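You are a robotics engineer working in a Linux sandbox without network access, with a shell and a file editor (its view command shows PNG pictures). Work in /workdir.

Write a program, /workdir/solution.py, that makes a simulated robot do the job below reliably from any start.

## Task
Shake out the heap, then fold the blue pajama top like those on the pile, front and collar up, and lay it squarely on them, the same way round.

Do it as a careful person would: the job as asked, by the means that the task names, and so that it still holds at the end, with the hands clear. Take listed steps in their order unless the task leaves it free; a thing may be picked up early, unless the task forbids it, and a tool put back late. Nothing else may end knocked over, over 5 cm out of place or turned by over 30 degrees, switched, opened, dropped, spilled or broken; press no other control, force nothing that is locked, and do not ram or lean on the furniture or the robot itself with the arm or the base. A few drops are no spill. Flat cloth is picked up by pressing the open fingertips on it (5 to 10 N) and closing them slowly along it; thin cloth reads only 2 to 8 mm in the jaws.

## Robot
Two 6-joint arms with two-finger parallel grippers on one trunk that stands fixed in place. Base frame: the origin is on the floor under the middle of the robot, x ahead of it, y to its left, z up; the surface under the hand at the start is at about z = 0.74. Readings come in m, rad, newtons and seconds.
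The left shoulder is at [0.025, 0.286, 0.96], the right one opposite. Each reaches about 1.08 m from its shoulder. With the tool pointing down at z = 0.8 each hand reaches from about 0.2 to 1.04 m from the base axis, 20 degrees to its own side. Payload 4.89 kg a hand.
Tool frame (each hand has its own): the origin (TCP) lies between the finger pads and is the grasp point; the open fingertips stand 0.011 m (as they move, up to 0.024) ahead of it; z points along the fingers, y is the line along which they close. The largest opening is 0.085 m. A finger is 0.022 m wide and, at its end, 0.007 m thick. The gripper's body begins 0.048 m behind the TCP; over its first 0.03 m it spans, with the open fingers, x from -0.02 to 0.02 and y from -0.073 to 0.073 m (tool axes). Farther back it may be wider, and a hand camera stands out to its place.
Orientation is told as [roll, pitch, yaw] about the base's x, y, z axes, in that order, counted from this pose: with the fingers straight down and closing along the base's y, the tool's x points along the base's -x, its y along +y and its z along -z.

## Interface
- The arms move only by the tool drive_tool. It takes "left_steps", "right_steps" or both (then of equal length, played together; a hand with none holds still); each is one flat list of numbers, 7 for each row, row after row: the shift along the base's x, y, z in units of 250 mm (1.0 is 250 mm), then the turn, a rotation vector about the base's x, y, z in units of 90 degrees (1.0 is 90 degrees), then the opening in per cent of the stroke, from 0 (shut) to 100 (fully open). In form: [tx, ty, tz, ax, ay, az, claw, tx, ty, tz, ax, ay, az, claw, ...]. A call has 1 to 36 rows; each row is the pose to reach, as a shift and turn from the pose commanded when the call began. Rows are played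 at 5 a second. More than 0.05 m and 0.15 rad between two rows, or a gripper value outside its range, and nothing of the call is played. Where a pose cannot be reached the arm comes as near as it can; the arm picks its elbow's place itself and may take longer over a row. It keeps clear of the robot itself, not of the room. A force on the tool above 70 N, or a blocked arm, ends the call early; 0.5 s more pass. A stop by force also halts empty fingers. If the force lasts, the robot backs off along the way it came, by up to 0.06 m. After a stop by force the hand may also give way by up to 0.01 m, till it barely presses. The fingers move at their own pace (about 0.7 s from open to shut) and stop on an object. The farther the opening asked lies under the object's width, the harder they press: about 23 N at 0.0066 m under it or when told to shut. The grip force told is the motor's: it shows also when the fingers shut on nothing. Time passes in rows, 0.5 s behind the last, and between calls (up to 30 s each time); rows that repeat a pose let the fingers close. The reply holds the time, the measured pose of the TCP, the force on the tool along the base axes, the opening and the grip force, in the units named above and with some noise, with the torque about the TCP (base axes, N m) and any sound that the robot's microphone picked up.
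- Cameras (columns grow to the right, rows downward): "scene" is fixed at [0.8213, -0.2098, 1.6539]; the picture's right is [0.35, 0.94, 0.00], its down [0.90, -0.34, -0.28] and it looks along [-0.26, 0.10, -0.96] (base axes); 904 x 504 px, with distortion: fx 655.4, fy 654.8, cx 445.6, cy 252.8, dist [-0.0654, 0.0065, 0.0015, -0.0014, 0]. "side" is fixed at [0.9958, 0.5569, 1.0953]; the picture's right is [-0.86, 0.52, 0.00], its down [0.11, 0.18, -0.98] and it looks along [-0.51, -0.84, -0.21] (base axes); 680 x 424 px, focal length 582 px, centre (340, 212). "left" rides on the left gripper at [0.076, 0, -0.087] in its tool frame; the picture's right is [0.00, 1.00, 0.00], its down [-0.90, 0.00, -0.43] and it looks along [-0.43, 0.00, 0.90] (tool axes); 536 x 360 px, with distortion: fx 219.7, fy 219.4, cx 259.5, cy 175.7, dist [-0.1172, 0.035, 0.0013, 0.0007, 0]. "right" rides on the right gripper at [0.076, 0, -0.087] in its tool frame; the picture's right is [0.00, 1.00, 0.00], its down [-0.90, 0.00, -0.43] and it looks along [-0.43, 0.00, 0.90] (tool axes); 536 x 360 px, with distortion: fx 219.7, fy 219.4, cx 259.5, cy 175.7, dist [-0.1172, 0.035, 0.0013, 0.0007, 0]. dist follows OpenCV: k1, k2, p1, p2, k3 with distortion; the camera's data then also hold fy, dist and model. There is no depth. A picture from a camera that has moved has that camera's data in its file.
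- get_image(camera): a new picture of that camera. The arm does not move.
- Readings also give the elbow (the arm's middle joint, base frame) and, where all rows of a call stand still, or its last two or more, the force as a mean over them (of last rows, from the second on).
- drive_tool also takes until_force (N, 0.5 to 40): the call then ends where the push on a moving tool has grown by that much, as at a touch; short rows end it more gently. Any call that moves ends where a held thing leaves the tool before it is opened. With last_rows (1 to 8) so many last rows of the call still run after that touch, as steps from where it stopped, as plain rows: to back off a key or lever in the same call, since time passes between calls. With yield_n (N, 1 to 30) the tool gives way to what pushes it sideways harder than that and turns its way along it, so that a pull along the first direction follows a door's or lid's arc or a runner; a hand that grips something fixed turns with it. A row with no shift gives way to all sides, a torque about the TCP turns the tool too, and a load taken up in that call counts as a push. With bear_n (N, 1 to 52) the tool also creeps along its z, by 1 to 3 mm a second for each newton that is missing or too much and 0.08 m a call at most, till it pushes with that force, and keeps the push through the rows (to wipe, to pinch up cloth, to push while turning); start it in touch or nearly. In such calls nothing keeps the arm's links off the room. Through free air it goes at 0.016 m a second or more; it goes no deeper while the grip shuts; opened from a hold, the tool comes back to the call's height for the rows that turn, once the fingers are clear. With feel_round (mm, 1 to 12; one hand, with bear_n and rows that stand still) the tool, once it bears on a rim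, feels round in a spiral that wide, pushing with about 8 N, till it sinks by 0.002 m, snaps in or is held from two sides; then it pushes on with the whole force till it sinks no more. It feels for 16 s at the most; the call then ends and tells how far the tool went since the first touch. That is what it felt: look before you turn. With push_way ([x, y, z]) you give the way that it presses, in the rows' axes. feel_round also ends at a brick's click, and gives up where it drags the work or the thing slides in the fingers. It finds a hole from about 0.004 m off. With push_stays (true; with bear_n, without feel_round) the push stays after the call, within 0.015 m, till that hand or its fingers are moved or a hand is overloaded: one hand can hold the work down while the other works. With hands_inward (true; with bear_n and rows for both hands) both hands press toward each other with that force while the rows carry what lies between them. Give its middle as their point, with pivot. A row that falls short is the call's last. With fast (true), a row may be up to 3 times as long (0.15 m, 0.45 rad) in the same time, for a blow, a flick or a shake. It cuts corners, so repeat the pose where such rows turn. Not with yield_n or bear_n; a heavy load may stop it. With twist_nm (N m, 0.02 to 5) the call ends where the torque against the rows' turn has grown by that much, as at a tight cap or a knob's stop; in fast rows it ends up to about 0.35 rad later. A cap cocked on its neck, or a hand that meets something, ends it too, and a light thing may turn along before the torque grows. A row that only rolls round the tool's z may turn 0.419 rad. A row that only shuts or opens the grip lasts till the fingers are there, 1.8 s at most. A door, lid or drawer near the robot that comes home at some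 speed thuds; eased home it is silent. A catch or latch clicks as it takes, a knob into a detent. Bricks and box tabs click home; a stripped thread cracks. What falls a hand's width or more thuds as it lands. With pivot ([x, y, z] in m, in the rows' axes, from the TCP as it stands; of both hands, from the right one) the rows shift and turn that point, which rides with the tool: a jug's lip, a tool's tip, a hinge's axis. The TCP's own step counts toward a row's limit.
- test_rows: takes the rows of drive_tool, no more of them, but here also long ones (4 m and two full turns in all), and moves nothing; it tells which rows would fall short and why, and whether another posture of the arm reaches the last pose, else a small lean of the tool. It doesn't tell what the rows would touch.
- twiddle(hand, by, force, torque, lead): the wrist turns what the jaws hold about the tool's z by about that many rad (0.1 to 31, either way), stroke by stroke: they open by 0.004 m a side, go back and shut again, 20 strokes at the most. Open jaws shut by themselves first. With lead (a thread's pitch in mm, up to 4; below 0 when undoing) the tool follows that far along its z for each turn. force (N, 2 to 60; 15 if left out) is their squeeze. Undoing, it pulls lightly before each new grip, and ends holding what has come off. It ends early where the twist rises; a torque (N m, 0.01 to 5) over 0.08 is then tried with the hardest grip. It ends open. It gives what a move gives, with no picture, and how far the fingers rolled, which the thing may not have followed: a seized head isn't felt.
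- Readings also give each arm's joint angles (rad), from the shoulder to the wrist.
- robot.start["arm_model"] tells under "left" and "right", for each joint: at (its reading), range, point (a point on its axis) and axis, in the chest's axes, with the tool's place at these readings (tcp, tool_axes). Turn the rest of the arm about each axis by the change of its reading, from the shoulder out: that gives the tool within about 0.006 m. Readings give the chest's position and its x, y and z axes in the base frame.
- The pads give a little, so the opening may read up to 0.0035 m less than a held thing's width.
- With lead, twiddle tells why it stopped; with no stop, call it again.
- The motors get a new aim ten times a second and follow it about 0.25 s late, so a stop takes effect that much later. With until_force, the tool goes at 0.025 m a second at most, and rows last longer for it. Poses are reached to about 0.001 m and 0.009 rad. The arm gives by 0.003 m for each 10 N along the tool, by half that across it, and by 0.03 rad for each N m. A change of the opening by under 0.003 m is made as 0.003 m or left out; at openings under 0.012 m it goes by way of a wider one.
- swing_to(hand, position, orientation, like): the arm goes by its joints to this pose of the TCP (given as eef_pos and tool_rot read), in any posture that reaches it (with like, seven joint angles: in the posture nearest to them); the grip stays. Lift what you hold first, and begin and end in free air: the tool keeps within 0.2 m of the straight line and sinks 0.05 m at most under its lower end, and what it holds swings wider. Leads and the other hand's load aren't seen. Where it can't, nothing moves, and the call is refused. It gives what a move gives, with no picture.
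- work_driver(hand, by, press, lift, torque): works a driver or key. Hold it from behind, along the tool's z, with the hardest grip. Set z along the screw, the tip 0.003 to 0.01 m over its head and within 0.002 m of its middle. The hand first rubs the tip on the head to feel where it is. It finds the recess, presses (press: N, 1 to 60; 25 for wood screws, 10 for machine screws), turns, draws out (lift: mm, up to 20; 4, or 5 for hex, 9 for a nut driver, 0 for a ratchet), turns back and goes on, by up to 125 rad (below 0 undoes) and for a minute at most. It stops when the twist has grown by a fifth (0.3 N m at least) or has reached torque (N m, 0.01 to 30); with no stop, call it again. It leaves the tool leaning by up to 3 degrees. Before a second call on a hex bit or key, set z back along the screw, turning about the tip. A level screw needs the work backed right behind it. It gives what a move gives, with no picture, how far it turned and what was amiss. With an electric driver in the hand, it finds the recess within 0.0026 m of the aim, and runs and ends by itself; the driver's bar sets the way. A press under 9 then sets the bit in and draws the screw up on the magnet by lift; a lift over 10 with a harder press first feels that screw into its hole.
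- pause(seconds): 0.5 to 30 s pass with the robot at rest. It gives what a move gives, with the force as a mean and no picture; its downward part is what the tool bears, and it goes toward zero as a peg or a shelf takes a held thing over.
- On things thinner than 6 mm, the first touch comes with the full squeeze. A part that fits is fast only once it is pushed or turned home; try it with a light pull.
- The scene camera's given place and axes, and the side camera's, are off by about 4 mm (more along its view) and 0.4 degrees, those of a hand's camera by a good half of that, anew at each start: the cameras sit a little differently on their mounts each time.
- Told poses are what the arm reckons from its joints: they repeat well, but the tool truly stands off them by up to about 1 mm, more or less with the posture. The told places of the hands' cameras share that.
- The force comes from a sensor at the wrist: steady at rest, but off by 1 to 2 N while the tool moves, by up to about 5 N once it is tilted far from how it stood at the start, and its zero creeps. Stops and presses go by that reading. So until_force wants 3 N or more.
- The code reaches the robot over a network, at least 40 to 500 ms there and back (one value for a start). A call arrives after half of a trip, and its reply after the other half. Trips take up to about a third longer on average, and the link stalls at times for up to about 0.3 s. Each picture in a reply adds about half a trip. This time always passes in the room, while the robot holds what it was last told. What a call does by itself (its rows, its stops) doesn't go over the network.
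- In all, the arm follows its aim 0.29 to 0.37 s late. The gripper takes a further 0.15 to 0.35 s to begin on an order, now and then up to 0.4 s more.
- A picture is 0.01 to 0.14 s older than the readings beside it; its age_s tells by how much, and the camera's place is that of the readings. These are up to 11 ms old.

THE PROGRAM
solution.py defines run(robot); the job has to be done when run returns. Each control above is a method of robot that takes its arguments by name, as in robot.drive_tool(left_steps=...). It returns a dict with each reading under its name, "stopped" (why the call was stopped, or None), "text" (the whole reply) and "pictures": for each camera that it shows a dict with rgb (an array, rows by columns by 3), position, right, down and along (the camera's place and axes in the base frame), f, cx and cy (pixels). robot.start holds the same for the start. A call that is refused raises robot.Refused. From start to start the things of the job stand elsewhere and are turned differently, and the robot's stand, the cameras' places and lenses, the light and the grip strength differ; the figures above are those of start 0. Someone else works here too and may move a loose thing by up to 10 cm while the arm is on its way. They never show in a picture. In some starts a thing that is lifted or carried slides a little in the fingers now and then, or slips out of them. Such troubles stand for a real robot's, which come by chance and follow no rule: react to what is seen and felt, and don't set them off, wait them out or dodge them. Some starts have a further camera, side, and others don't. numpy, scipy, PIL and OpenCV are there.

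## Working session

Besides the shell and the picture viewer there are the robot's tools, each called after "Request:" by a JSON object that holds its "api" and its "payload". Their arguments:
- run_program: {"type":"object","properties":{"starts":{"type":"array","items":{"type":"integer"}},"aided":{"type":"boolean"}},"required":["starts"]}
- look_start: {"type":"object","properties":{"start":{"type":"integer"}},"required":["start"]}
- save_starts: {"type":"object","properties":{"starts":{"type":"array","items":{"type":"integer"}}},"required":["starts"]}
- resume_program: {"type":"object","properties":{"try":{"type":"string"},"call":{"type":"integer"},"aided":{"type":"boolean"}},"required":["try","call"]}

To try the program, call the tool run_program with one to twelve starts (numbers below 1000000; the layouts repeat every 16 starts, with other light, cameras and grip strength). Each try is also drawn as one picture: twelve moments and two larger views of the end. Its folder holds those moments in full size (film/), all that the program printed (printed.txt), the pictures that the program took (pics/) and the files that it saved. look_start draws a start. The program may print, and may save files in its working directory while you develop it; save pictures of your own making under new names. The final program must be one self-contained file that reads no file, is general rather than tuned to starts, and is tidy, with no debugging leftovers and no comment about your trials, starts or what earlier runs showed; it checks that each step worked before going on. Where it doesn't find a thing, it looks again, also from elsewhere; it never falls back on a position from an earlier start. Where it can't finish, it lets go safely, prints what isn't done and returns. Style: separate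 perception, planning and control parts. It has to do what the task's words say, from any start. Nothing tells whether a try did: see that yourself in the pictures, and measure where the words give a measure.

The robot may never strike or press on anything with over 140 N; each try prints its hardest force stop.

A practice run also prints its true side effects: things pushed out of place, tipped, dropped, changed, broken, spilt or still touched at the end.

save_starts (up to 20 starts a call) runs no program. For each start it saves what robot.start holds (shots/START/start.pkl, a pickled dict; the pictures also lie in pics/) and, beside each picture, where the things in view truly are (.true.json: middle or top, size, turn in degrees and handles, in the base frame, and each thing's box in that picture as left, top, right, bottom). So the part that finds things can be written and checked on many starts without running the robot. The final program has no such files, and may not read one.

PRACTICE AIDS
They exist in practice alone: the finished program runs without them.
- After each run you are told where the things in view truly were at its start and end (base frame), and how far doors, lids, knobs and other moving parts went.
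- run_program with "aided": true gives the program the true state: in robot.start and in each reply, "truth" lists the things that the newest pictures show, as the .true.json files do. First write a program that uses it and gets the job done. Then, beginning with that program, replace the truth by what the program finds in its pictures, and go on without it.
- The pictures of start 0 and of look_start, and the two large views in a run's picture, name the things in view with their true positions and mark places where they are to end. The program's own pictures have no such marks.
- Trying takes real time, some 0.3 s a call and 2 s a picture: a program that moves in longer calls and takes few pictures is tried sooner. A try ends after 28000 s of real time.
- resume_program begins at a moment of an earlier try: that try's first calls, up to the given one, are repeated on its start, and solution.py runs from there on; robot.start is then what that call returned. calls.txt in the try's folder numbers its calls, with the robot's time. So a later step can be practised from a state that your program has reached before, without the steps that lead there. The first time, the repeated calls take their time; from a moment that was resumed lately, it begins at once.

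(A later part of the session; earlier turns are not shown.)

```bash
cd /workdir; cat new/c_measure.py
```

```text
def extents(values, places, stations):
    """The least and the greatest of the values at each station, or nan where there are none."""
    found = [values[np.abs(places - station) < GRID_STEP] for station in stations]
    return np.array([(v.min(), v.max()) if len(v) else (np.nan, np.nan) for v in found]).T


Collar = namedtuple("Collar", "along across skew misfit")
COLLAR_SPAN = np.arange(-0.072, 0.073, 0.004)
COLLAR_PROFILE = np.interp(np.abs(COLLAR_SPAN), [0.0, 0.03, 0.053, 0.08], [-0.013, -0.011, 0.0, -0.013])


def find_collar(along, across):
    """The middle of the neck's notch in the far end of an outline."""
    stations = np.arange(-40, 41) * 0.004
    far_end = np.nan_to_num(extents(along, across, stations)[1], nan=-1.0)
    collars = []
    for i in range(len(stations) - len(COLLAR_SPAN) + 1):
        rest = far_end[i:i + len(COLLAR_SPAN)] - COLLAR_PROFILE
        skew, level = np.polyfit(COLLAR_SPAN, rest, 1)
        misfit = np.std(rest - skew * COLLAR_SPAN) + (level < along.max() - 0.03)
        collars.append(Collar(level, stations[i] - COLLAR_SPAN[0], skew, misfit))
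    return min(collars, key=lambda c: c.misfit + 0.006 * abs(c.skew))


class Upright:
    """The top measured as lying with its collar away from the robot, from the middle of its hem."""

    def __init__(self, view, frame):
        self.view, self.frame = view, frame
        self.along, self.across = frame.local(view.points)
        self.collar = find_collar(self.along, self.across)
        self.length = self.collar.along
        self.motif = None if view.motif_centre is None else frame.local(view.motif_centre)

    def sides(self, start, end):
        """Stations between two distances from the hem, and the right and left edge at each."""
        stations = np.arange(start, max(end, start + 0.05), 0.01)
        return (stations, *np.nan_to_num(extents(self.across, self.along, stations)))

    def recentred(self, across, slope):
        hem = np.median(np.nan_to_num(extents(self.along, self.across, COLLAR_SPAN[::4] + across)[0]))
        origin = self.frame.point(hem, across + slope * hem)
        return Upright(self.view, Frame(origin, self.frame.heading + np.arctan(slope)))

    @classmethod
    def through_collar(cls, view):
        """Measured along the line from the middle of the lower body to the middle of the collar."""
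        top = cls(view, Frame([view.points[:, 0].min(), view.points[:, 1].mean()], 0.0))
        for _ in range(3):
            stations, right, left = top.sides(0.04, 0.2)
            middle = np.median(right + left) / 2
            slope = np.clip((top.collar.across - middle) / max(top.length - stations.mean(), 0.1), -0.2, 0.2)
            top = top.recentred(middle - slope * stations.mean(), slope)
        return top

    def between_sides(self):
        """Measured along the line halfway between its sides."""
        stations, right, left = self.sides(0.06, self.length - 0.06)
        slope, across = np.polyfit(stations, (right + left) / 2, 1)
        return self.recentred(across, slope)

    def is_evident(self):
        collar = self.collar
        return (collar.misfit < 0.005 and abs(collar.skew) < 0.25 and abs(collar.across) < 0.025
                and 0.41 < self.length < 0.5)

    def lie(self):
        outline = outline_corners(self.view.cloth)
        marks = [self.frame.point(along * (self.length / 0.465), across)
                 for along, across in LANDMARKS[:4] + [0.23, 0]]
        return Lie(1.0, [corner_near(outline, mark, 0.11) for mark in marks], self.motif is not None)


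Box = namedtuple("Box", "frame length width")


def find_box(mask):
    """The rectangle round the largest patch of a mask, headed away from the robot, or None."""
    points = points_of(largest_patch(mask))
    if len(points) * GRID_STEP**2 < 0.02:
        return None
    centre, (length, width), degrees = cv2.minAreaRect(np.float32(points))
    quarters = round(degrees / 90)
    if quarters % 2:
        length, width = width, length
    return Box(Frame(centre, np.radians(degrees - 90 * quarters)), length, width)


def collar_is_at_far_end(view, box):
    """Whether no other side of a folded top shows clearly more seams than its far end."""
    level = np.log(view.image.sum(-1) + 20)
    seams = np.abs(cv2.GaussianBlur(level, (0, 0), 1.2) - cv2.GaussianBlur(level, (0, 0), 3))
    amounts = []
    for quarter, half in enumerate([box.length / 2, box.width / 2] * 2):
        frame = Frame(box.frame.origin, box.frame.heading + quarter * np.pi / 2)
        cells = np.array([cell_of(frame.point(half - inset, across))
                          for inset in np.arange(0.03, 0.06, GRID_STEP) for across in COLLAR_SPAN / 2])
        amounts.append(seams[cells[:, 0], cells[:, 1]].mean())
    log('  seams', np.array(amounts) * 100)  #D
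    return max(amounts) < 1.5 * amounts[0]


def outside_box(box, points):
    """How far points lie outside a box; below zero inside it."""
    along, across = np.abs(box.frame.local(points))
    return np.maximum(along - box.length / 2, across - box.width / 2)


# A top that measures less from hem to collar has a roll in its hem or a pleat across it.
LEAST_LENGTH = 0.452


def flat_faults(top, lenience):
    """What keeps the top from being folded as it lies; lenience runs from 0 to 1."""
    if not top.is_evident():
        return ["it is not spread with the collar away from the robot"]
    if top.motif is None:
        return ["its back is up"]
    _, right, left = top.sides(0.05, top.length - 0.07)
    log('  flat', top.frame.origin, top.frame.heading, 'collar', np.array(top.collar) * [1, 1, 1, 100], 'motif', top.motif, top.view.motif_area * 1e4, 'half', -right.max(), left.min())  #D
    faults = {
        "it lies out of place": abs(top.frame.heading) > 0.2 or abs(top.frame.origin[1]) > 0.07,
        "it is not open enough": top.view.area < 0.146 - 0.012 * lenience,
        "it is rucked up": top.length < LEAST_LENGTH - 0.006 * lenience,
        "a side is tucked in": min(-right.max(), left.min()) < 0.13 - 0.015 * lenience,
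        "its chest is creased": top.view.motif_area < 0.003 - 0.0003 * lenience,
        "it is askew": max(abs(top.motif[1]) / 0.02, abs(top.collar.skew) / 0.12) > 1 + 0.4 * lenience,
    }
    return [fault for fault, found in faults.items() if found]


def strip_faults(strip, pile):
    """What is amiss with the top after its sides were folded under."""
    _, right, left = strip.sides(0.01, strip.length - 0.04)
    widths = (left - right)[3:-2]
    log('  strip', strip.frame.origin, strip.frame.heading, 'collar', np.array(strip.collar) * [1, 1, 1, 100], 'motif', strip.view.motif_area * 1e4, '\n   R', np.int32(right * 1000), '\n   L', np.int32(left * 1000))  #D
    faults = {
        "the collar is not in the middle": not strip.is_evident(),
        "the chest is creased": strip.view.motif_area < 0.0026,
        "a side sticks out": max(-right.min(), left.max()) > pile.width / 2 + 0.025,
        "it is too narrow": widths.min() < pile.width - 0.052,
    }
    return [fault for fault, found in faults.items() if found]


def packet_faults(view, pile):
    """What is amiss with the folded top as it lies on the pile."""
    if view.area < 0.02 or (largest_patch(view.pink) & view.pink).sum() * GRID_STEP**2 > 0.008:
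        return ["it is not on the pile"]
    along, across = pile.frame.local(view.points)
    collar = find_collar(along, across)
    near, far = np.nan_to_num(extents(along, across, np.arange(-0.07, 0.071, 0.004)))
    right, left = np.nan_to_num(extents(across, along, np.arange(-0.1, 0.101, 0.004)))
    edges = np.array([np.percentile(side, 75) for side in (far, -near, left, -right)])
    outermost = np.array([along.max(), -along.min(), across.max(), -across.min()])
    beyond = edges - np.repeat([pile.length, pile.width], 2) / 2 - EDGE_ROUNDING
    log('  packet beyond', beyond, 'sticks', outermost - edges, 'collar', np.array(collar) * [1, 1, 1, 100], 'motif', view.motif_area * 1e4, 'fill', view.area / edges[:2].sum() / edges[2:].sum(), '\n   R', np.int32(right * 1000)[::3], '\n   L', np.int32(left * 1000)[::3])  #D
    faults = {
        "its edges miss the pile's": np.abs(beyond).max() > 0.021,
        "its size is not the pile's": np.abs(beyond.reshape(2, 2).sum(1)).max() > 0.023,
        "something sticks out": (outermost - edges).max() > 0.015,
        "it is not square": view.area < 0.85 * edges[:2].sum() * edges[2:].sum(),
        "the collar is not in the middle": collar.misfit > 0.007 or abs(collar.across) > 0.03,
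        "the front is not smooth": view.motif_area < 0.0027,
    }
    return [fault for fault, found in faults.items() if found]
```

```bash
cd /workdir; cat new/d_plan.py
```

```text
# ======================================================================================
# Planning
# ======================================================================================

# Where a hand is to be; None leaves that part as it is. The opening is in metres.
Aim = namedtuple("Aim", "position rotation opening", defaults=(None, None, None))
# Aims by hand, and the longest step of a row on the way there. With no aims it is a short halt.
Waypoint = namedtuple("Waypoint", "aims step", defaults=(0.11,))
HALT = Waypoint({})
# A pinch; inward is the heading from there into the cloth.
Grip = namedtuple("Grip", "point yaw tilt opening inward cost", defaults=(0.0, 0.0))
# Two pinches, and how the top is then spread and laid down. A hand moving toward the robot
# leaves the rest of the top beyond the held edge; moving away, it leaves it on the near side.
# The slant is the angle by which the left hand is held above the right.
Lay = namedtuple("Lay", "name grips depth widest toward end_x slant")

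SHOULDER = {hand: np.array([0.06, 0.42 * SIDE[hand], 0.96]) for hand in HANDS}
REACH = 0.795
DOWN = np.array([0.0, 0.0, -1.0])
# The outermost points of the gripper's body and of its camera, in the tool's frame.
HAND_BULK = ([[x, y, -0.048] for x in (-0.02, 0.02) for y in (-0.073, 0.073)]
             + [[0.095, y, -0.075] for y in (-0.02, 0.02)])


def bearing(hand, point):
    return angle_of(np.asarray(point)[:2] - SHOULDER[hand][:2])


def easy_yaw(hand, point):
    return bearing(hand, point) + 0.2 * SIDE[hand]


def stretch(hand, position, axis):
    """How far upper arm and forearm must span for the fingers to point along an axis there."""
    wrist = position - 0.242 * axis - SHOULDER[hand]
    radius = np.sqrt(max(wrist[0]**2 + wrist[1]**2 - 0.134**2, 1e-6))
    plane = direction(angle_of(wrist) + SIDE[hand] * np.arctan2(0.134, radius))
    return distance([radius, wrist[2]], 0.1 * unit([-axis[2], axis[:2] @ plane]))


def tipped(angle, toward):
    """The turn that swings downward fingers by an angle toward a heading."""
    return Rotation.from_rotvec(angle * np.array([np.sin(toward), -np.cos(toward), 0]))


def facing(yaw, tilt=0.0):
    return tipped(tilt, yaw) * Rotation.from_euler("z", yaw)


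def leaned(hand, position, rotation, least=0.0, most=1.5, reach=REACH):
    """A rotation tipped away from the shoulder just enough to reach a position."""
    for angle in np.arange(least, most, 0.05):
        result = tipped(angle, bearing(hand, position)) * rotation
        if stretch(hand, position, result.apply(DOWN)) < reach:
            break
    return result


def aim_at(hand, point, z, rotation, opening=None, least=0.0):
    position = np.r_[point, z]
    return Aim(position, leaned(hand, position, rotation, least), opening)


def tips_over(point, z, rotation, opening):
    """The TCP's place that puts the fingertips over a point and the hand's lowest part at z."""
    ahead = np.sqrt(0.0571**2 - (opening / 2 - 0.005)**2) - 0.032
    axes = rotation.as_matrix() * [-1, 1, -1]
    tips = [[x, y * (opening / 2 + 0.007), ahead] for x in (-0.011, 0.011) for y in (-1, 1)]
    return np.r_[point - ahead * axes[:2, 2], z - min(np.array(tips + HAND_BULK) @ axes[2])]


def viewpoint(x, y, z=1.17):
    return Aim(np.array([x, y, z]), facing(0.0, 0.15), OPEN)


def can_pinch(hand, point, yaw, tilt):
    axis = np.r_[np.sin(tilt) * direction(yaw), -np.cos(tilt)]
    return all(stretch(hand, np.r_[point, TABLE_Z + dz] - 0.023 * axis, axis) < REACH for dz in (0, 0.07))


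def plan_grip(hand, point, closing, inward, opening, slack):
    """The pinch within reach that closes most nearly along a line, or None."""
    easy = easy_yaw(hand, point)
    options = []
    for miss in np.arange(-slack, slack + 0.01, 0.15):
        for quarter in (-np.pi / 2, np.pi / 2):
            twist = wrap(angle_of(closing) + quarter + miss - easy)
            if abs(twist) < 2.3:
                options += [(1.5 * abs(miss) + abs(tilt) + 0.1 * abs(twist), easy + twist, tilt)
                            for tilt in np.arange(-0.65, 0.66, 0.05)]
    return next((Grip(point, yaw, tilt, opening, angle_of(inward), cost)
                 for cost, yaw, tilt in sorted(options) if can_pinch(hand, point, yaw, tilt)), None)


def tip_grip(hand, tip):
    return plan_grip(hand, tip.point + 0.018 * tip.inward, left_of(tip.inward), tip.inward, 0.035, 1.5)


def hem_grip(hand, corner, other):
    """One finger beside the hem's corner and one on the hem, so that the corner stays flat."""
    inward = unit(other.point - corner.point)
    upward = left_of(inward) * np.sign(left_of(inward) @ (corner.inward + other.inward))
    return plan_grip(hand, corner.point + 0.018 * inward + 0.012 * upward, inward, inward, 0.04, 0.9)


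def arms_keep_clear(points):
    """Whether the farther hand's arm passes the nearer hand with room to spare."""
    near, far = sorted(HANDS, key=lambda hand: points[hand][0])
    y_of_arm = SHOULDER[far][1] + np.tan(bearing(far, points[far])) * (points[near][0] - SHOULDER[far][0])
    return distance(*points.values()) > 0.22 and SIDE[far] * (y_of_arm - points[near][1]) > 0.065


def pinch_path(grips, z, slowly):
    """Down on the cloth, then shut while the fingertips stay at that height."""
    path = []
    for above, share in [(0.07, 1), (0.015, 1), (0.003, 1), (0, 1), *[(0, 0.66), (0, 0.33)] * slowly, (0, 0)]:
        aims = {}
        for hand, grip in grips.items():
            rotation, opening = facing(grip.yaw, grip.tilt), grip.opening * share
            aims[hand] = Aim(tips_over(grip.point, z - 0.0015 + above, rotation, opening), rotation, opening)
        path.append(Waypoint(aims))
    return path


def release_path(opening, hands=HANDS):
    return [Waypoint({hand: Aim(opening=opening) for hand in hands}), HALT]


def shake_path(still, jerked, times):
    return [Waypoint(jerked, 0.145), HALT, Waypoint(still, 0.145), HALT] * times


class Workplace:
    """The free stretch of table straight ahead of the robot, and the motions that open the top there."""

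    def __init__(self, edge, pile):
        self.edge, self.pile = edge, pile

    def viewpoints(self):
        return {hand: viewpoint(self.edge + 0.09, 0.13 * SIDE[hand]) for hand in HANDS}

    def aside(self, hand):
        return viewpoint(self.edge + 0.03, 0.45 * SIDE[hand], 1.1)

    def admits(self, tip):
        return (tip is not None and tip.point[0] + 0.012 * tip.inward[0] > self.edge - 0.005
                and outside_box(self.pile, tip.point) > 0.035)

    def first_grip(self, view, variant):
        """A hand, and its pinch on one of the tips that stand out farthest."""
        centre = view.points.mean(0)
        options = [(distance(tip.point, centre) - 0.03 * grip.cost, hand, grip)
                   for tip in sharp_tips(outline_corners(view.cloth)) if self.admits(tip)
                   for hand in HANDS for grip in [tip_grip(hand, tip)] if grip]
        options = sorted(options, key=lambda option: -option[0])[:4]
        return options[variant % len(options)][1:] if options else None

    def trail_path(self, hand, start, yaw, end_height):
        """One hand lifts the top clear, shakes it, and trails it out toward its own side."""
        x, side, rotation = self.edge + 0.19, SIDE[hand], facing(np.clip(yaw, -0.8, 0.8))
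        high = aim_at(hand, [x, -0.17 * side], 1.35, rotation, least=0.8)
        return [Waypoint({hand: Aim(start + [0, 0, 0.1]), OTHER[hand]: self.aside(OTHER[hand])}),
                Waypoint({hand: high}),
                *shake_path({hand: high}, {hand: Aim(high.position - [0, 0, 0.14])}, 2),
                Waypoint({hand: aim_at(hand, [x, 0.38 * side], TABLE_Z + end_height, rotation),
                          OTHER[hand]: viewpoint(self.edge + 0.07, -0.22 * side, 1.1)}, 0.08)]

    def trailing_tip(self, view, holder, swerve):
        """The end of the trail; with a swerve, its nearer or farther corner."""
        point = view.points[np.argmax(view.points @ [swerve, -SIDE[holder]])]
        around = view.points[np.linalg.norm(view.points - point, axis=1) < 0.05]
        return Corner(point, unit(around.mean(0) - point), 0.0)

    def lay(self, name, grips, toward=True, slant=0.0):
        depth, widest, end_x = {
            "hem": (0.46, 0.33, max(self.edge + 0.005, 0.55)),
            "side": (0.42, 0.45, self.edge + 0.063 if toward else min(self.edge + 0.42, 0.955)),
            "sleeves": (0.37, 0.52, self.edge + 0.43),
            "tips": (0.45, 0.57, self.edge + 0.05),
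        }[name]
        return Lay(name, grips, depth, widest, toward, end_x, slant)

    def grips_on(self, left, right, on_hem=False):
        if not (self.admits(left) and self.admits(right)):
            return None
        if not arms_keep_clear({"left": left.point, "right": right.point}):
            return None
        grips = {hand: hem_grip(hand, corner, other) if on_hem else tip_grip(hand, corner)
                 for hand, corner, other in [("left", left, right), ("right", right, left)]}
        return grips if all(grips.values()) else None

    def lay_by_corners(self, lie, avoided):
        """The lay that leads soonest to the top lying front up with its hem toward the robot."""
        corners = lie.corners if lie.front_up else lie.corners[::-1]
        # Name, corners of the left and the right hand, toward or away, slant, and the lays to follow.
        # Held by one side, the top is slanted so that its hem hangs straight down.
        choices = [("hem", 3, 0, True, 0.0, 0.0),
                   ("sleeves", 2, 1, False, 0.0, 1.0), ("sleeves", 1, 2, False, 0.0, 2.2),
                   ("side", 0, 1, True, -0.32, 1.3), ("side", 2, 3, True, 0.32, 1.3),
                   ("side", 1, 0, False, 0.32, 1.4), ("side", 3, 2, False, -0.32, 1.4)]
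        for hem, sleeve in (corners[0::2], corners[3::-2]):
            if hem and sleeve and distance(hem.point, sleeve.point) < 0.04:
                choices = [("tips", 3, 0, True, 0.0, 0.0), ("tips", 0, 3, True, 0.0, 0.0)]
        options = []
        for name, i, j, toward, slant, cost in choices:
            left, right = corners[i], corners[j]
            grips = self.grips_on(left, right, name == "hem")
            if grips and distance(left.point, right.point) > (0.3 if name == "sleeves" else 0.25):
                rolls_hem = name == "hem" and left_of(left.point - right.point) @ (left.inward + right.inward) > 0
                cost += 2.0 * rolls_hem + 2.0 * (name == avoided) + 0.2 * sum(g.cost for g in grips.values())
                options.append((cost, self.lay(name, grips, toward, slant)))
        return min(options, key=lambda option: option[0])[1] if options else None

    def lay_by_tips(self, view):
        """A lay by two tips that lie far apart, one of them well away from the robot."""
        tips = sharp_tips(outline_corners(view.cloth))
        pairs = sorted(((a, b) for a in tips for b in tips if a is not b),
                       key=lambda p: -distance(p[0].point, p[1].point) - 0.7 * abs(p[0].point[0] - p[1].point[0]))
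        grips = next(filter(None, (self.grips_on(*pair) for pair in pairs[:10])), None)
        return grips and self.lay("tips", grips)


class Spreader:
    """The paths of two hands that hold the top up between them, shake it and lay it out."""

    def __init__(self, lay, edge):
        self.lay, self.edge = lay, edge
        self.height = TABLE_Z + lay.depth + 0.05
        self.centre = np.array([edge + 0.24, 0.12 * lay.slant])
        self.yaws = {hand: np.clip(grip.yaw + wrap(-SIDE[hand] * np.pi / 2 - grip.inward), -1.9, 1.9)
                     for hand, grip in lay.grips.items()}

    def aims(self, centre, z, span, turn=0.0, raised=1.0):
        """The hands a span apart, turned about the vertical, and with a share of the lay's slant."""
        aims, slant = {}, raised * self.lay.slant
        for hand in HANDS:
            half = SIDE[hand] * span / 2
            point = centre + half * np.cos(slant) * left_of(direction(turn))
            easy = easy_yaw(hand, point)
            rotation = facing(np.clip(self.yaws[hand] + turn, easy - 2.5, easy + 2.5))
            aims[hand] = aim_at(hand, point, z + half * np.sin(slant), rotation)
        return aims

    def lift_path(self, positions, span):
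        left, right = (positions[hand][:2] for hand in HANDS)
        turn, start = wrap(angle_of(left - right) - np.pi / 2), (left + right) / 2
        path = [Waypoint({hand: Aim(positions[hand] + [0, 0, 0.05]) for hand in HANDS})]
        for share in np.linspace(0, 1, int(abs(turn) / 0.5) + 2)[1:]:
            z = TABLE_Z + 0.08 + (self.height - TABLE_Z - 0.08) * share**0.5
            path.append(Waypoint(self.aims(start + (self.centre - start) * share, z,
                                           min(span, distance(left, right)), turn * (1 - share), share)))
        return path + [Waypoint(self.aims(self.centre, self.height, span))]

    def tauten_path(self):
        return [Waypoint(self.aims(self.centre, self.height, self.lay.widest), 0.03)]

    def lay_path(self, span):
        lay, y = self.lay, self.centre[1]
        jerked = self.aims(self.centre + [0.03, 0], self.height + 0.12, span)
        still = {hand: Aim(aim.position, jerked[hand].rotation)
                 for hand, aim in self.aims(self.centre, self.height, span).items()}
        path = [Waypoint(still), *shake_path(still, jerked, 1 if lay.name == "hem" else 2)]
        rest = TABLE_Z + (0.002 if lay.name == "hem" else 0.012)
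        turn = 0.35 * lay.slant * (1 if lay.toward else -1)
        down = {hand: Aim(tips_over(aim.position[:2], rest, aim.rotation, 0.04), aim.rotation)
                for hand, aim in self.aims([lay.end_x, y], TABLE_Z + 0.02, span, turn, 0.0).items()}
        if lay.toward:
            far = 1.02 - 0.06 * abs(lay.slant)
            path += [Waypoint(self.aims([far, y], self.height - 0.02, span), 0.09),
                     Waypoint(self.aims([lay.end_x + 0.05, y], TABLE_Z + 0.07, span, turn, 0.25), 0.065),
                     Waypoint(down, 0.035)]
        else:
            path += [Waypoint(self.aims([self.edge - 0.035, y], self.height, span), 0.07), HALT,
                     Waypoint(down, 0.065)]
        return path + release_path(0.045)


def fold_offsets(pile, side):
    """How far from the middle each hand folds a side: less at the shoulder, which spreads again."""
    far, near = HANDS[::side]
    return {far: pile.width / 2 - (0.016 if side > 0 else 0.021), near: pile.width / 2 - 0.007}


def side_grips(top, side, offsets):
    """Pinches on the fold line at shoulder and hem, or None if the shoulder is out of reach."""
    grips = {}
    for hand, end, insets in zip(HANDS[::side], (1, 0), ([-0.028, -0.036, -0.044], [0.026])):
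        edge = extents(top.along, side * top.across, [offsets[hand]])[end, 0]
        points = [top.frame.point(edge + inset, side * offsets[hand]) for inset in insets]
        grips[hand] = next((Grip(point, top.frame.heading, tilt, 0.036)
                            for point in points for tilt in np.arange(0, 0.66, 0.05)
                            if can_pinch(hand, point, top.frame.heading, tilt)), None)
    return grips if all(grips.values()) else None


def side_fold_path(top, side, grips):
    """The path that lays a side under the body.

    The hands draw the fold line up and inward until the flap hangs free, then bring it back out
    over the flap.
    """
    frame, outward = top.frame, side * top.across
    far, near = HANDS[::side]
    folds = {hand: side * frame.local(grip.point)[1] for hand, grip in grips.items()}
    flap = {far: np.clip(outward.max() - folds[far] + 0.01, 0.075, 0.14),
            near: np.clip(outward[top.along < 0.18].max() - folds[near] + 0.012, 0.06, 0.09)}
    path = []
    # Outward and up in metres, the same in flap widths, the share of the roll, and the pull apart.
    for out, up, flaps_out, flaps_up, roll, pull in [
            (0, 0.03, 0, 0, 0, 0.003), (0, 0.02, -0.3, 0.6, 0, 0.006), *[(-0.02, 0.025, -1, 1, 0.5, 0.006)] * 5,
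            (0, 0, -0.85, 0.85, 0.7, 0.006), (-0.025, 0.015, 0, 0, 1, 0.004), (-0.008, 0.004, 0, 0, 1, 0)]:
        aims = {}
        for hand, grip in grips.items():
            point = (grip.point + (pull if hand == far else -pull) * frame.along
                     + side * (out + flaps_out * flap[hand]) * frame.across)
            z = TABLE_Z + up + flaps_up * flap[hand]
            rotation = (tipped(roll * (0.6 if hand == far else 0.35), angle_of(-side * frame.across))
                        * facing(grip.yaw, grip.tilt))
            rotation = leaned(hand, tips_over(point, z, rotation, 0.02), rotation)
            aims[hand] = Aim(tips_over(point, z, rotation, 0.0 if up > 0.01 else 0.02), rotation)
        path.append(Waypoint(aims, 0.04))
    away = {hand: Aim(aim.position + np.r_[0.015 * side * frame.across, 0.05]) for hand, aim in aims.items()}
    return path + [HALT, *release_path(0.024), Waypoint(away)]


def plan_halving(strip, pile, pile_top):
    """Pinches at the strip's middle, and the path that hangs it in half and lays it on the pile.

    The hanging ends meet the pile's far edge first and the hands come down toward the robot, which
    leaves the collar half on top.
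    """
    half = pile.length + 2 * EDGE_ROUNDING
    middle = strip.length - half
    _, right, left = strip.sides(middle - 0.02, middle + 0.03)
    across = {"left": np.median(left) - 0.022, "right": np.median(right) + 0.022}
    grips = {hand: Grip(strip.frame.point(middle, across[hand]), strip.frame.heading - SIDE[hand] * np.pi / 2,
                        0.15, 0.08) for hand in HANDS}

    def at(frame, along, z, pitch, step):
        aims = {}
        for hand, grip in grips.items():
            rotation = tipped(pitch, frame.heading) * facing(frame.heading - SIDE[hand] * np.pi / 2, grip.tilt)
            aims[hand] = aim_at(hand, frame.point(along, across[hand] + 0.005 * SIDE[hand]), z, rotation)
        return Waypoint(aims, step)

    near = 0.009 - half / 2
    return grips, [
        at(strip.frame, middle, TABLE_Z + 0.12, 0.0, 0.04),
        at(strip.frame, middle, pile_top + half + 0.04, 0.0, 0.05), HALT,
        at(pile.frame, half / 2 + 0.018, pile_top + half + 0.015, 0.6, 0.045), *[HALT] * 6,
        at(pile.frame, near + 0.04, pile_top + 0.055, 0.9, 0.03),
        at(pile.frame, near, pile_top + 0.033, 1.1, 0.02), HALT, HALT,
        *release_path(0.03),
        at(pile.frame, near - 0.045, pile_top + 0.045, 1.1, 0.02),
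        at(pile.frame, near - 0.05, pile_top + 0.14, 0.5, 0.11)]


# Quarter turns from the pile's heading to the way it is pushed, how far, and how much it turns.
Push = namedtuple("Push", "quarters travel turn")
TIGHTEST_ARC = 0.3


def plan_push(pile, goal, tolerance):
    """The next push toward a goal, or None when the pile is there.

    The pile turns while it goes sideways. It is pushed outward before that and drawn in after it,
    which keeps it away from the table's edge.
    """
    frame = pile.frame
    shift = goal.origin - frame.origin
    most = abs(shift @ left_of(direction((frame.heading + goal.heading) / 2))) / TIGHTEST_ARC
    turn = np.clip(goal.heading - frame.heading, -most, most)
    chord = left_of(direction(frame.heading + turn / 2))
    ahead, sideways = np.linalg.solve(np.column_stack([frame.along, chord]), shift)
    if ahead > tolerance:
        return Push(0, ahead, 0.0)
    sideways = np.linalg.solve(np.column_stack([direction(frame.heading + turn), chord]), shift)[1]
    if abs(sideways) > tolerance:
        return Push(np.sign(sideways), abs(sideways), turn)
    return Push(2, -ahead, 0.0) if ahead < -tolerance else None


def push_paths(pile, push):
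    """The way to the pile's side, the way down there, and the push with the open fingers."""
    half = (pile.width if push.quarters % 2 else pile.length) / 2 + EDGE_ROUNDING + 0.013
    start = pile.frame.heading + push.quarters * np.pi / 2
    from_beyond = push.quarters == 2
    low = 0.01 if from_beyond else 0.004

    def at(share, back, above, step=0.11):
        way = start + push.turn * share
        centre = pile.frame.origin + push.travel * share * direction((start + way) / 2)
        point = centre - (half + back) * direction(way)
        rotation = facing(pile.frame.heading) if from_beyond else facing(way, 0.1)
        rotation = leaned("right", tips_over(point, TABLE_Z + above, rotation, OPEN), rotation)
        return Waypoint({"right": Aim(tips_over(point, TABLE_Z + above, rotation, OPEN), rotation, OPEN)}, step)

    shares = np.linspace(0, 1, int(push.travel / 0.025) + 2)
    return ([at(0, 0.028, 0.14), at(0, 0.028, 0.06)],
            [at(0, 0.028, low, 0.02)],
            [at(0, 0.014, low), *[at(share, 0, low) for share in shares], HALT, at(1, 0.02, low)])


def station_beside(strip, pile, edge):
    """Where both hands reach the pile, just right of the strip."""
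    y = min(-0.245, strip.view.points[:, 1].min() - 0.145)
    x = pile.frame.origin[0] - np.tan(pile.frame.heading / 2) * (y - pile.frame.origin[1])
    return Frame([min(max(x, edge + 0.17), 0.72 + 0.6 * (y + 0.245)), y], 0.0)
```

```bash
cd /workdir; cat new/e_control.py
```

```text
# ======================================================================================
# Control
# ======================================================================================


class Arms:
    """Plays waypoints on the two arms and keeps track of what they were last told."""

    def __init__(self, robot):
        self.robot, self.reading = robot, robot.start
        self.aims = {hand: self.measured(hand, min(self.gap(hand), OPEN)) for hand in HANDS}
        self.calls = 0  #D
        self.truth = None  #D

    def measured(self, hand, opening):
        return Aim(np.array(self.reading[hand + "_eef_pos"], float),
                   Rotation.from_euler("xyz", self.reading[hand + "_tool_rot"]), opening)

    def position(self, hand):
        return self.aims[hand].position

    def gap(self, hand):
        return self.reading[hand + "_finger_gap"]

    def holds(self, hand):
        return self.aims[hand].opening == 0 and self.gap(hand) > 0.0012

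    def rows(self, path, most_turn):
        """For each hand that moves, its aim in every row."""
        now = {hand: self.aims[hand] for hand in HANDS if any(hand in waypoint.aims for waypoint in path)}
        rows = {hand: [] for hand in now}
        for waypoint in path:
            goals = {hand: Aim(*(old if new is None else new for old, new in zip(aim, waypoint.aims.get(hand, aim))))
                     for hand, aim in now.items()}
            turns = {hand: (goals[hand].rotation * aim.rotation.inv()).as_rotvec() for hand, aim in now.items()}
            count = 1 + int(max(max(distance(goals[hand].position, aim.position) / waypoint.step,
                                    np.linalg.norm(turns[hand]) / most_turn) for hand, aim in now.items()))
            for hand, aim in now.items():
                for share in np.arange(1, count) / count:
                    position = aim.position + share * (goals[hand].position - aim.position)
                    rotation = Rotation.from_rotvec(share * turns[hand]) * aim.rotation
                    rows[hand].append(Aim(position, leaned(hand, position, rotation, most=0.16, reach=0.808),
                                          aim.opening + share * (goals[hand].opening - aim.opening)))
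                rows[hand].append(goals[hand])
            now = goals
        return rows

    def steps(self, hand, rows):
        start = self.aims[hand]
        return [float(value) for row in rows for value in (
            *(row.position - start.position) / 0.25,
            *(row.rotation * start.rotation.inv()).as_rotvec() / (np.pi / 2),
            np.clip(row.opening / OPEN * 100, 0, 100))]

    def play(self, rows, **options):
        """Returns why the rows were not played to their end, or None."""
        for first in range(0, max(map(len, rows.values())), 36):
            part = {hand: aims[first:first + 36] for hand, aims in rows.items()}
            try:
                self.reading = self.robot.drive_tool(
                    **{hand + "_steps": self.steps(hand, aims) for hand, aims in part.items()}, **options)
            except self.robot.Refused as refusal:
                log('  REFUSED', refusal)  #D
                return str(refusal)
            self.calls += 1  #D
            short = any(distance(aims[-1].position, self.reading[hand + "_eef_pos"]) > 0.02
                        for hand, aims in part.items())
            if short or self.reading["stopped"]:
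                log('  stop', self.reading['stopped'] or self.reading['text'][:400].replace('\n', ' / '), *[(h, np.round(a[-1].position, 3).tolist(), self.reading[h + '_eef_pos']) for h, a in part.items()])  #D
                for hand in part:
                    shut = self.reading[hand + "_finger_force"] > 5 and self.gap(hand) < 0.02
                    self.aims[hand] = self.measured(hand, 0.0 if shut else min(self.gap(hand), OPEN))
                return self.reading["stopped"] or "an arm fell short"
            self.aims.update({hand: aims[-1] for hand, aims in part.items()})
        return None

    def move(self, path):
        trouble = self.play(self.rows(path, 0.29), fast=True)
        if trouble:
            raise Mishap(trouble)

    def feel(self, path, force):
        """Moves slowly until the force grows by so much, and tells whether it did."""
        trouble = self.play(self.rows(path, 0.07), until_force=force)
        if trouble and "as much as was asked" not in trouble:
            raise Mishap(trouble)
        return bool(trouble)

    def pinch(self, grips, z=TABLE_Z, before=(), slowly=False):
        log('  pinch', *[(h, np.round(np.r_[g.point, g.yaw, g.tilt], 3).tolist()) for h, g in grips.items()])  #D
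        self.move([*before, *pinch_path(grips, z, slowly)])
        self.show('pinched')  #D
        if not all(self.holds(hand) for hand in grips):
            raise Mishap("a pinch came up empty")

    def go_free(self, aims):
        """Takes empty hands up from the table and to their aims; singly, if they hinder each other."""
        for attempt in range(4):
            for hands in [list(aims)] if attempt < 2 else [[hand] for hand in aims]:
                rise = {hand: Aim(np.r_[self.position(hand)[:2], max(self.position(hand)[2], TABLE_Z + 0.14)])
                        for hand in hands}
                path = [Waypoint(rise), Waypoint({hand: aims[hand] for hand in hands})]
                if self.play(self.rows(path, 0.29), fast=True) and attempt >= 2:
                    self.swing(hands[0], aims[hands[0]])
            errors = {hand: distance(aim.position, self.reading[hand + "_eef_pos"]) for hand, aim in aims.items()}
            if max(errors.values()) < 0.02:
                for hand, error in errors.items():
                    if error > 0.0015:
                        log('  drift', hand, error)  #D
                        self.aims[hand] = self.measured(hand, aims[hand].opening)
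                return
        raise Unfinished("an arm is blocked")

    def swing(self, hand, aim):
        if self.position(hand)[2] < TABLE_Z + 0.12:
            return
        try:
            self.reading = self.robot.swing_to(
                hand=hand, position=aim.position.tolist(), orientation=aim.rotation.as_euler("xyz").tolist(),
                like=list(self.robot.start[hand + "_joint angles"]))
        except self.robot.Refused:
            return
        self.calls += 1  #D
        self.aims[hand] = self.measured(hand, self.aims[hand].opening)

    def pictures(self, hands):
        self.calls += len(hands)  #D
        replies = [self.robot.get_image(camera=hand) for hand in hands]  #D
        self.truth = {t['name']: t for r in replies for t in r.get('truth') or []}  #D
        return [reply["pictures"][hand] for reply, hand in zip(replies, hands)]  #D
        return [self.robot.get_image(camera=hand)["pictures"][hand] for hand in hands]
#D
    def show(self, tag):  #D
        L = self.reading  #D
        log(' ', tag, '#%d t=%.0f' % (self.calls, L['time']), *['%s p%s F%s gap %.4f|' % (h[0], L[h + '_eef_pos'], L[h + '_wrist_force'], self.gap(h)) for h in HANDS])  #D


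class Job:
    """The steps of the job, each checked in a new picture before the next."""

    def __init__(self, robot):
        self.arms = Arms(robot)
        self.fitter = ShapeFitter()
        self.place = None
        self.pile_top = TABLE_Z + 0.04
        self.pile_home = None
        self.pile_is_away = False
        self.hangs = 0
        self.undone = [NOT_FOLDED]
        self.count = 0  #D

    def dump(self, tag, view, marks=(), centre=None):  #D
        self.count += 1  #D
        T = self.arms.truth or {}  #D
        t = T.get('blue pajama top')  #D
        log('v%02d' % self.count, tag, '#%d t=%.0f cpu %.0f' % (self.arms.calls, self.arms.reading['time'], time.process_time()), 'area', view.area, t and (t['own_corners'], t['neck'], t['lies_open'], t['top_z']) or '', *([(n[7:11], v['centre'], v['yaw']) for n, v in T.items() if 'folded' in n] if centre is not None else []))  #D
        im = np.clip(view.image, 0, 255).astype(np.uint8)  #D
        for p in getattr(view, 'polys', ()): cv2.polylines(im, [cell_of(p)[:, ::-1].astype(np.int32)], True, (0, 255, 0), 1)  #D
        for p, s in (list(zip(t['own_corners'] + [t['neck']], 'HHSSN')) if t and centre is None else []) + list(marks):  #D
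            c = cell_of(p[:2]); cv2.circle(im, (int(c[1]), int(c[0])), 2, (255, 0, 0), -1); cv2.putText(im, s, (int(c[1]) + 3, int(c[0])), 0, 0.4, (255, 255, 0), 1)  #D
        c = cell_of([0.8, -0.03] if centre is None else centre)  #D
        cv2.imwrite('v%02d_%s.png' % (self.count, tag), cv2.getRectSubPix(im, (420, 340), (float(c[1]), float(c[0])))[:, :, ::-1])  #D
#D
    # ---- Looking ----

    def look(self, aims, z=TABLE_Z + 0.005):
        self.arms.go_free(aims)
        return TopView(self.arms.pictures(list(aims)), z)

    def search(self, found, what, first=None):
        """Looks from one pair of places after another until a view shows what is sought."""
        places = [{"left": viewpoint(x, left, z), "right": viewpoint(x, right, z)}
                  for x, left, right, z in [(0.58, 0.25, -0.35, 1.17), (0.68, 0.0, -0.55, 1.22),
                                            (0.55, 0.45, -0.1, 1.25)]]
        for aims in ([first] if first else []) + places:
            view = self.look(aims)
            if found(view):
                return view
        raise Unfinished(what + " was not found")

    def survey(self):
        return self.search(lambda view: view.area > 0.012, "the blue top", self.place.viewpoints())

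    def look_down_on(self, point, z):
        return self.look({"right": aim_at("right", point - [0.08, 0], 1.06, facing(0.0), OPEN)}, z)

    def find_pile(self, expected, loaded=False):
        """Measures the pile from straight above; with the top on it, by the top."""
        def box_in(view):
            return find_box(view.cloth if loaded else view.pink)

        for _ in range(4):
            view = self.look_down_on(expected, self.pile_top + (0.012 if loaded else -EDGE_ROUNDING))
            box = box_in(view) or box_in(self.search(box_in, "the pile"))
            if distance(box.frame.origin, expected) < 0.06:
                self.dump('pile', view, centre=box.frame.origin)  #D
                log('  box', box.frame.origin, box.frame.heading, box.length, box.width)  #D
                return box, view
            expected = box.frame.origin
        raise Unfinished("the pile was not found")

    def locate_pile(self, expected, loaded=False):
        self.place.pile = self.place.pile._replace(frame=self.find_pile(expected, loaded)[0].frame)

    def get_bearings(self):
        """Finds the heap, the table's edge and the pile, and feels how high the pile is."""
        view = self.search(lambda v: v.area > 0.012 and find_box(v.pink) and find_table_edge(v),
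                           "the heap, the pile or the table's edge")
        self.dump('start', view)  #D
        edge, centre = find_table_edge(view), find_box(view.pink).frame.origin
        self.arms.go_free({"right": Aim(np.r_[centre, TABLE_Z + 0.11], facing(0.0), OPEN)})
        if self.arms.feel([Waypoint({"right": Aim(np.r_[centre, TABLE_Z + 0.025])}, 0.02)], 4):
            self.pile_top = self.arms.position("right")[2] - 0.01
        log('edge', edge, 'pile top', self.pile_top)  #D
        pile, view = self.find_pile(centre)
        if not collar_is_at_far_end(view, pile):
            raise Unfinished("the pile's collars do not point away from the robot")
        self.place = Workplace(edge, pile)

    # ---- Sliding the pile ----

    def slide_pile(self, goal, tolerance, loaded=False):
        for _ in range(7):
            pile = self.place.pile
            push = plan_push(pile, goal, tolerance)
            if push is None:
                return
            log('push', *push, 'goal', goal.origin, goal.heading)  #D
            if not self.pile_is_away:
                self.pile_home, self.pile_is_away = pile.frame, True
            approach, descent, stroke = push_paths(pile, push)
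            expected = pile.frame.origin
            try:
                self.arms.move([Waypoint({"left": self.place.aside("left"), **approach[0].aims}), *approach[1:]])
                if self.arms.feel(descent, 6):
                    raise Mishap("the fingers came down on something")
                expected = expected + push.travel * direction(
                    pile.frame.heading + push.quarters * np.pi / 2 + push.turn / 2)
                self.arms.move(stroke)
            except Mishap as mishap:
                print("Pushing the pile was cut short:", mishap)
            self.locate_pile(expected, loaded)
        raise Mishap("the pile does not slide where it should")

    def make_room(self):
        """Slides the pile out of the workplace if it stands in it."""
        pile = self.place.pile
        leftmost = max(pile.frame.point(end * pile.length / 2, pile.width / 2)[1] for end in (-1, 1))
        if leftmost > -0.31:
            self.slide_pile(Frame(pile.frame.point(0, -0.35 - leftmost), pile.frame.heading), 0.03)

    def return_pile(self, loaded):
        if self.pile_is_away:
            self.slide_pile(self.pile_home, 0.02, loaded)
            self.pile_is_away = False

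    # ---- Shaking out ----

    def let_go(self):
        """Lowers whatever is still held onto the workplace and opens both hands."""
        holders = [hand for hand in HANDS if self.arms.holds(hand) and self.arms.position(hand)[2] > TABLE_Z + 0.1]
        try:
            if holders:
                free = {hand: self.place.aside(hand) for hand in HANDS if hand not in holders}
                points = {hand: [self.place.edge + 0.22, 0.08 + 0.12 * SIDE[hand]] for hand in holders}
                yaws = {hand: np.clip(self.arms.aims[hand].rotation.as_euler("xyz")[2], -1.6, 1.6)
                        for hand in holders}
                self.arms.move([Waypoint(free), *[
                    Waypoint({hand: aim_at(hand, points[hand], TABLE_Z + above, facing(yaws[hand]))
                              for hand in holders}) for above in (0.42, 0.08)]])
        except Mishap as mishap:
            print("Lowering the top was cut short:", mishap)
        self.arms.play(self.arms.rows(release_path(0.05), 0.29), fast=True)

    def hang_from_corners(self, view):
        """Hangs the top from its lowest point in turn, until the hands hold two opposite corners."""
        arms, place = self.arms, self.place
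        choice = place.first_grip(view, self.hangs)
        self.hangs += 1
        if choice is None:
            raise Unfinished("no part of the top can be pinched")
        hand, grip = choice
        arms.pinch({hand: grip}, before=[Waypoint({OTHER[hand]: place.aside(OTHER[hand])})])
        for turn in range(5):
            other = OTHER[hand]
            arms.move([*release_path(0.045, [other]),
                       *place.trail_path(hand, arms.position(hand), grip.yaw, 0.18 if turn else 0.12)])
            view = TopView(arms.pictures([other]), TABLE_Z + 0.005)
            if view.area < 0.01 or not arms.holds(hand):
                raise Mishap("the top slipped out of the hand")
            chord = distance(arms.position(hand), np.r_[place.trailing_tip(view, hand, 0).point, TABLE_Z + 0.02])
            opposite = chord > (0.445 if turn else 0.47) or turn == 4
            tip = place.trailing_tip(view, hand, 0 if opposite or not turn else 0.9 * (-1)**(turn + self.hangs))
            held, grip = grip, tip_grip(other, tip)
            self.dump('trail', view, [(tip.point, 'x')])  #D
            log('  chord', chord)  #D
            if grip is None or not place.admits(tip):
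                raise Mishap("the end of the top is out of reach")
            arms.pinch({other: grip})
            if opposite:
                held = held._replace(yaw=np.clip(held.yaw, -0.8, 0.8), inward=-SIDE[hand] * np.pi / 2)
                self.spread(place.lay("tips", {hand: held, other: grip}), chord - 0.03)
                return
            hand = other

    def spread(self, lay, span):
        """With both hands holding: lifts the top, draws it taut, shakes it and lays it out."""
        arms, spreader = self.arms, Spreader(lay, self.place.edge)
        arms.move(spreader.lift_path({hand: arms.position(hand) for hand in HANDS}, span))
        arms.feel(spreader.tauten_path(), 3)
        arms.show('taut')  #D
        if not all(arms.holds(hand) for hand in HANDS):
            raise Mishap("the top slipped out of a hand")
        arms.move(spreader.lay_path(min(distance(*map(arms.position, HANDS)) - 0.014, 0.52)))

    def choose_lay(self, view, top, history):
        """The next lay, given the names of those since the last hang; None to hang the top again."""
        if view.area < 0.06 or len(history) > 6:
            return None
        lie = top.lie() if history[-1:] == ["hem"] and top.is_evident() else self.fitter.fit(view)
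        log('  lie', lie.match, lie.front_up, [c and np.round(c.point, 2).tolist() for c in lie.corners])  #D
        if lie.match < min(0.72 + 0.035 * len(history), 0.86):
            return None
        avoided = history[-1] if history else None
        if avoided == "hem" and history[-2:] != ["hem", "hem"] and top.length > LEAST_LENGTH:
            hem = lie.corners[::3]
            if all(hem) and distance(hem[0].point, hem[1].point) > 0.3:
                avoided = None
        lay = self.place.lay_by_corners(lie, avoided)
        if lay is None or history[-2:] == [lay.name] * 2:
            return None if history.count("tips") > 1 else self.place.lay_by_tips(view)
        return lay

    def shake_out(self):
        """Works the top until it lies flat, front up, with its hem toward the robot."""
        history, hem_lays = None, 0
        while self.arms.reading["time"] < TIME_ALLOWED:
            view = self.survey()
            top = Upright.through_collar(view)
            faults = flat_faults(top, min(hem_lays / 4, 1))
            if not faults and all(side_grips(top, s, fold_offsets(self.place.pile, s)) for s in (1, -1)):
                self.dump('flat', view)  #D
                return top
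            try:
                if self.lies_on_pile(view):
                    self.take_off_pile(view)
                    continue
                lay = None if history is None else self.choose_lay(view, top, history)
                self.dump('open', view, [(g.point, h[0]) for h, g in lay.grips.items()] if lay else [])  #D
                log('  ->', (lay.name, lay.toward) if lay else 'hang', faults)  #D
                if lay is None:
                    self.make_room()
                    history = []
                    self.hang_from_corners(view)
                else:
                    history.append(lay.name)
                    hem_lays += lay.name == "hem"
                    self.arms.pinch(lay.grips)
                    self.spread(lay, min(distance(*(g.point for g in lay.grips.values())) - 0.03, 0.42))
            except Mishap as mishap:
                log('  MISHAP', mishap)  #D
                print("Shaking out was cut short:", mishap)
                self.let_go()
        raise Unfinished("it did not come to lie flat in many attempts")

    def lies_on_pile(self, view):
        return (outside_box(self.place.pile, view.points) < -0.03).sum() * GRID_STEP**2 > 0.003

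    def take_off_pile(self, view):
        """Lifts the top off the pile and puts it down in the workplace."""
        pile = self.place.pile
        points = TopView(view.pictures, self.pile_top + 0.01).points
        point = points[np.argmin(outside_box(pile, points))]
        grip = plan_grip("right", point, pile.frame.across, pile.frame.along, 0.05, 1.5)
        if grip is None:
            raise Unfinished("the top lies out of reach on the pile")
        self.arms.pinch({"right": grip}, self.pile_top + 0.004, [Waypoint({"left": self.place.aside("left")})],
                        slowly=True)
        self.arms.move([Waypoint({"right": aim_at("right", point, self.pile_top + 0.45, facing(grip.yaw))}, 0.07)])
        self.let_go()
        self.locate_pile(pile.frame.origin)

    # ---- Folding ----

    def fold_sides(self, top):
        """Folds each side under, and again if it still sticks out."""
        for side in (1, -1):
            offsets = fold_offsets(self.place.pile, side)
            for _ in range(3):
                grips = side_grips(top, side, offsets)
                if grips is None:
                    raise Mishap("the shoulder is out of reach")
                self.arms.pinch(grips, slowly=True)
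                self.arms.move(side_fold_path(top, side, grips))
                top = Upright(self.survey(), top.frame)
                self.dump('side', top.view, [(g.point, h[0]) for h, g in grips.items()])  #D
                log('  edge', np.int32(top.sides(0.01, top.length - 0.04)[2 if side > 0 else 1] * 1000), 'collar', np.array(top.collar))  #D
                if not top.is_evident():
                    raise Mishap("the top came out of shape")
                if (side * top.across).max() < self.place.pile.width / 2 + 0.024:
                    break
        return top

    def check_strip(self, top):
        strip = top.between_sides()
        faults = strip_faults(strip, self.place.pile)
        if faults:
            raise Mishap(", ".join(faults))
        return strip

    def lay_on_pile(self, strip):
        """Halves the strip and lays it on the pile; returns what is amiss with the result."""
        self.locate_pile(self.place.pile.frame.origin)
        self.slide_pile(station_beside(strip, self.place.pile, self.place.edge), 0.025)
        view = self.survey()
        self.dump('strip', view)  #D
        strip, pile = self.check_strip(Upright.through_collar(view)), self.place.pile
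        grips, path = plan_halving(strip, pile, self.pile_top)
        self.arms.pinch(grips, slowly=True)
        self.arms.move(path)
        self.arms.go_free({"left": self.place.aside("left")})
        view = self.look_down_on(pile.frame.origin, self.pile_top + 0.012)
        self.dump('laid', view, centre=pile.frame.origin)  #D
        return packet_faults(view, pile)

    def do(self):
        self.get_bearings()
        while True:
            try:
                strip = self.check_strip(self.fold_sides(self.shake_out()))
                self.undone = self.lay_on_pile(strip)
                log('RESULT', self.undone)  #D
                if not self.undone or self.arms.reading["time"] > TIME_ALLOWED - TIME_FOR_A_FOLD:
                    return
                print("The top will be folded again:", ", ".join(self.undone))
                self.undone = [NOT_FOLDED]
            except Mishap as mishap:
                log('  MISHAP', mishap)  #D
                print("Folding was cut short:", mishap)
                self.let_go()

    def tidy_up(self):
        """Leaves the pile where it stood, and the hands empty and clear."""
        if self.place is None:
            return
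        if any(self.arms.holds(hand) for hand in HANDS):
            self.let_go()
        if self.pile_is_away:
            view = self.look_down_on(self.place.pile.frame.origin, self.pile_top + 0.012)
            self.return_pile(self.lies_on_pile(view))
        self.arms.go_free({hand: self.place.aside(hand) for hand in HANDS})


def run(robot):
    job = Job(robot)
    for stage in (job.do, job.tidy_up):
        try:
            stage()
        except (Mishap, Unfinished) as trouble:
            job.undone.append(str(trouble))
    if job.pile_is_away:
        job.undone.append("the pile is not back in its place")
    log('END', job.undone, job.arms.reading['time'])  #D
    print("Not done: " + "; ".join(job.undone) if job.undone else "The top lies folded on the pile.")
```

```bash
cd /workdir; cat my/build.sh; cat my/lg.py; cat my/vs.py; ls; ls my | head -80; ls tries 2>/dev/null | tail -30
```

```text
#!/bin/bash
# build.sh [final]
cd /workdir/new
if [ "$1" = final ]; then cat a_head.py b_see.py c_measure.py d_plan.py e_control.py | grep -v '#D$' > ../solution.py
else cat a_head.py b_see.py c_measure.py d_plan.py e_control.py $2 > ../solution.py; fi
python3 -m py_compile ../solution.py && wc -l ../solution.py
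import sys,re
for s in sys.argv[2].split(','):
    print('==',s);line=''
    for l in open(f'/workdir/runs/{sys.argv[1]}_start{s}/log.txt'):
        l=l.rstrip()
        if 'as much as was asked' in l: continue
        if re.match(r'v\d+ (open|flat)',l): print(line);line=re.sub(r' cpu.*|#\d+ ','',l)
        elif l.startswith('  chord'): line+=' c'+l[8:]
        elif l.startswith('  lie'): line+=' | lie '+' '.join(l.split()[1:3])+' '+''.join('-' if x=='None' else 'x' for x in re.findall(r'None|\[[-0-9., ]+\]',l.split(None,3)[3]))
        elif l.startswith('  ->'): line+=l.replace("'it is not spread with the collar away from the robot'",'')
        elif re.match(r'  MISHAP|  stop|END|RESULT|  REFUSED',l): line+=' !'+l[:140]
        elif l.startswith('  taut'): line+=' span %.2f'%(lambda m:float(m[0].split(',')[1])-float(m[1].split(',')[1]))(re.findall(r' p\[(.*?)\]',l))
    print(line)
import sys,glob,os
from util import *
# vs.py runprefix starts(comma) [pattern] [scale] [cols]
pat=sys.argv[3] if len(sys.argv)>3 else 'v*'; sc=float(sys.argv[4]) if len(sys.argv)>4 else 0.6
rows=[]
for s in sys.argv[2].split(','):
    ims=[]
    for f in sorted(sum([glob.glob(f'/workdir/runs/{sys.argv[1]}_start{s}/{p}.png') for p in pat.split(',')],[])):
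        im=cv2.imread(f)[:,:,::-1]
        if im.shape[1]==950: im=im[60:400,290:730]
        im=cv2.resize(im,None,fx=sc,fy=sc,interpolation=cv2.INTER_AREA if sc<1 else cv2.INTER_CUBIC)
        cv2.putText(im,s+' '+os.path.basename(f)[1:-4],(2,12),0,0.45,(255,255,255),1);ims.append(im)
    if ims: rows.append(ims)
if len(sys.argv)>5: out=tile(sum(rows,[]),int(sys.argv[5]))
else:
    n=max(map(len,rows)); out=tile(sum([r+[r[0]*0]*(n-len(r)) for r in rows],[]),n)
save('/workdir/my/m0.png',out);print(out.shape)
__pycache__
my
new
pics
runs
shots
solution.py
src
start0
build.sh
dec.py
dry.py
fake.py
kin.py
lg.py
m0.png
m1.png
mkset.py
mkset2.py
new_008
raw.py
set.pkl
set_008.pkl
sheet.py
show.py
tfit.py
tset.py
util.py
vs.py
```

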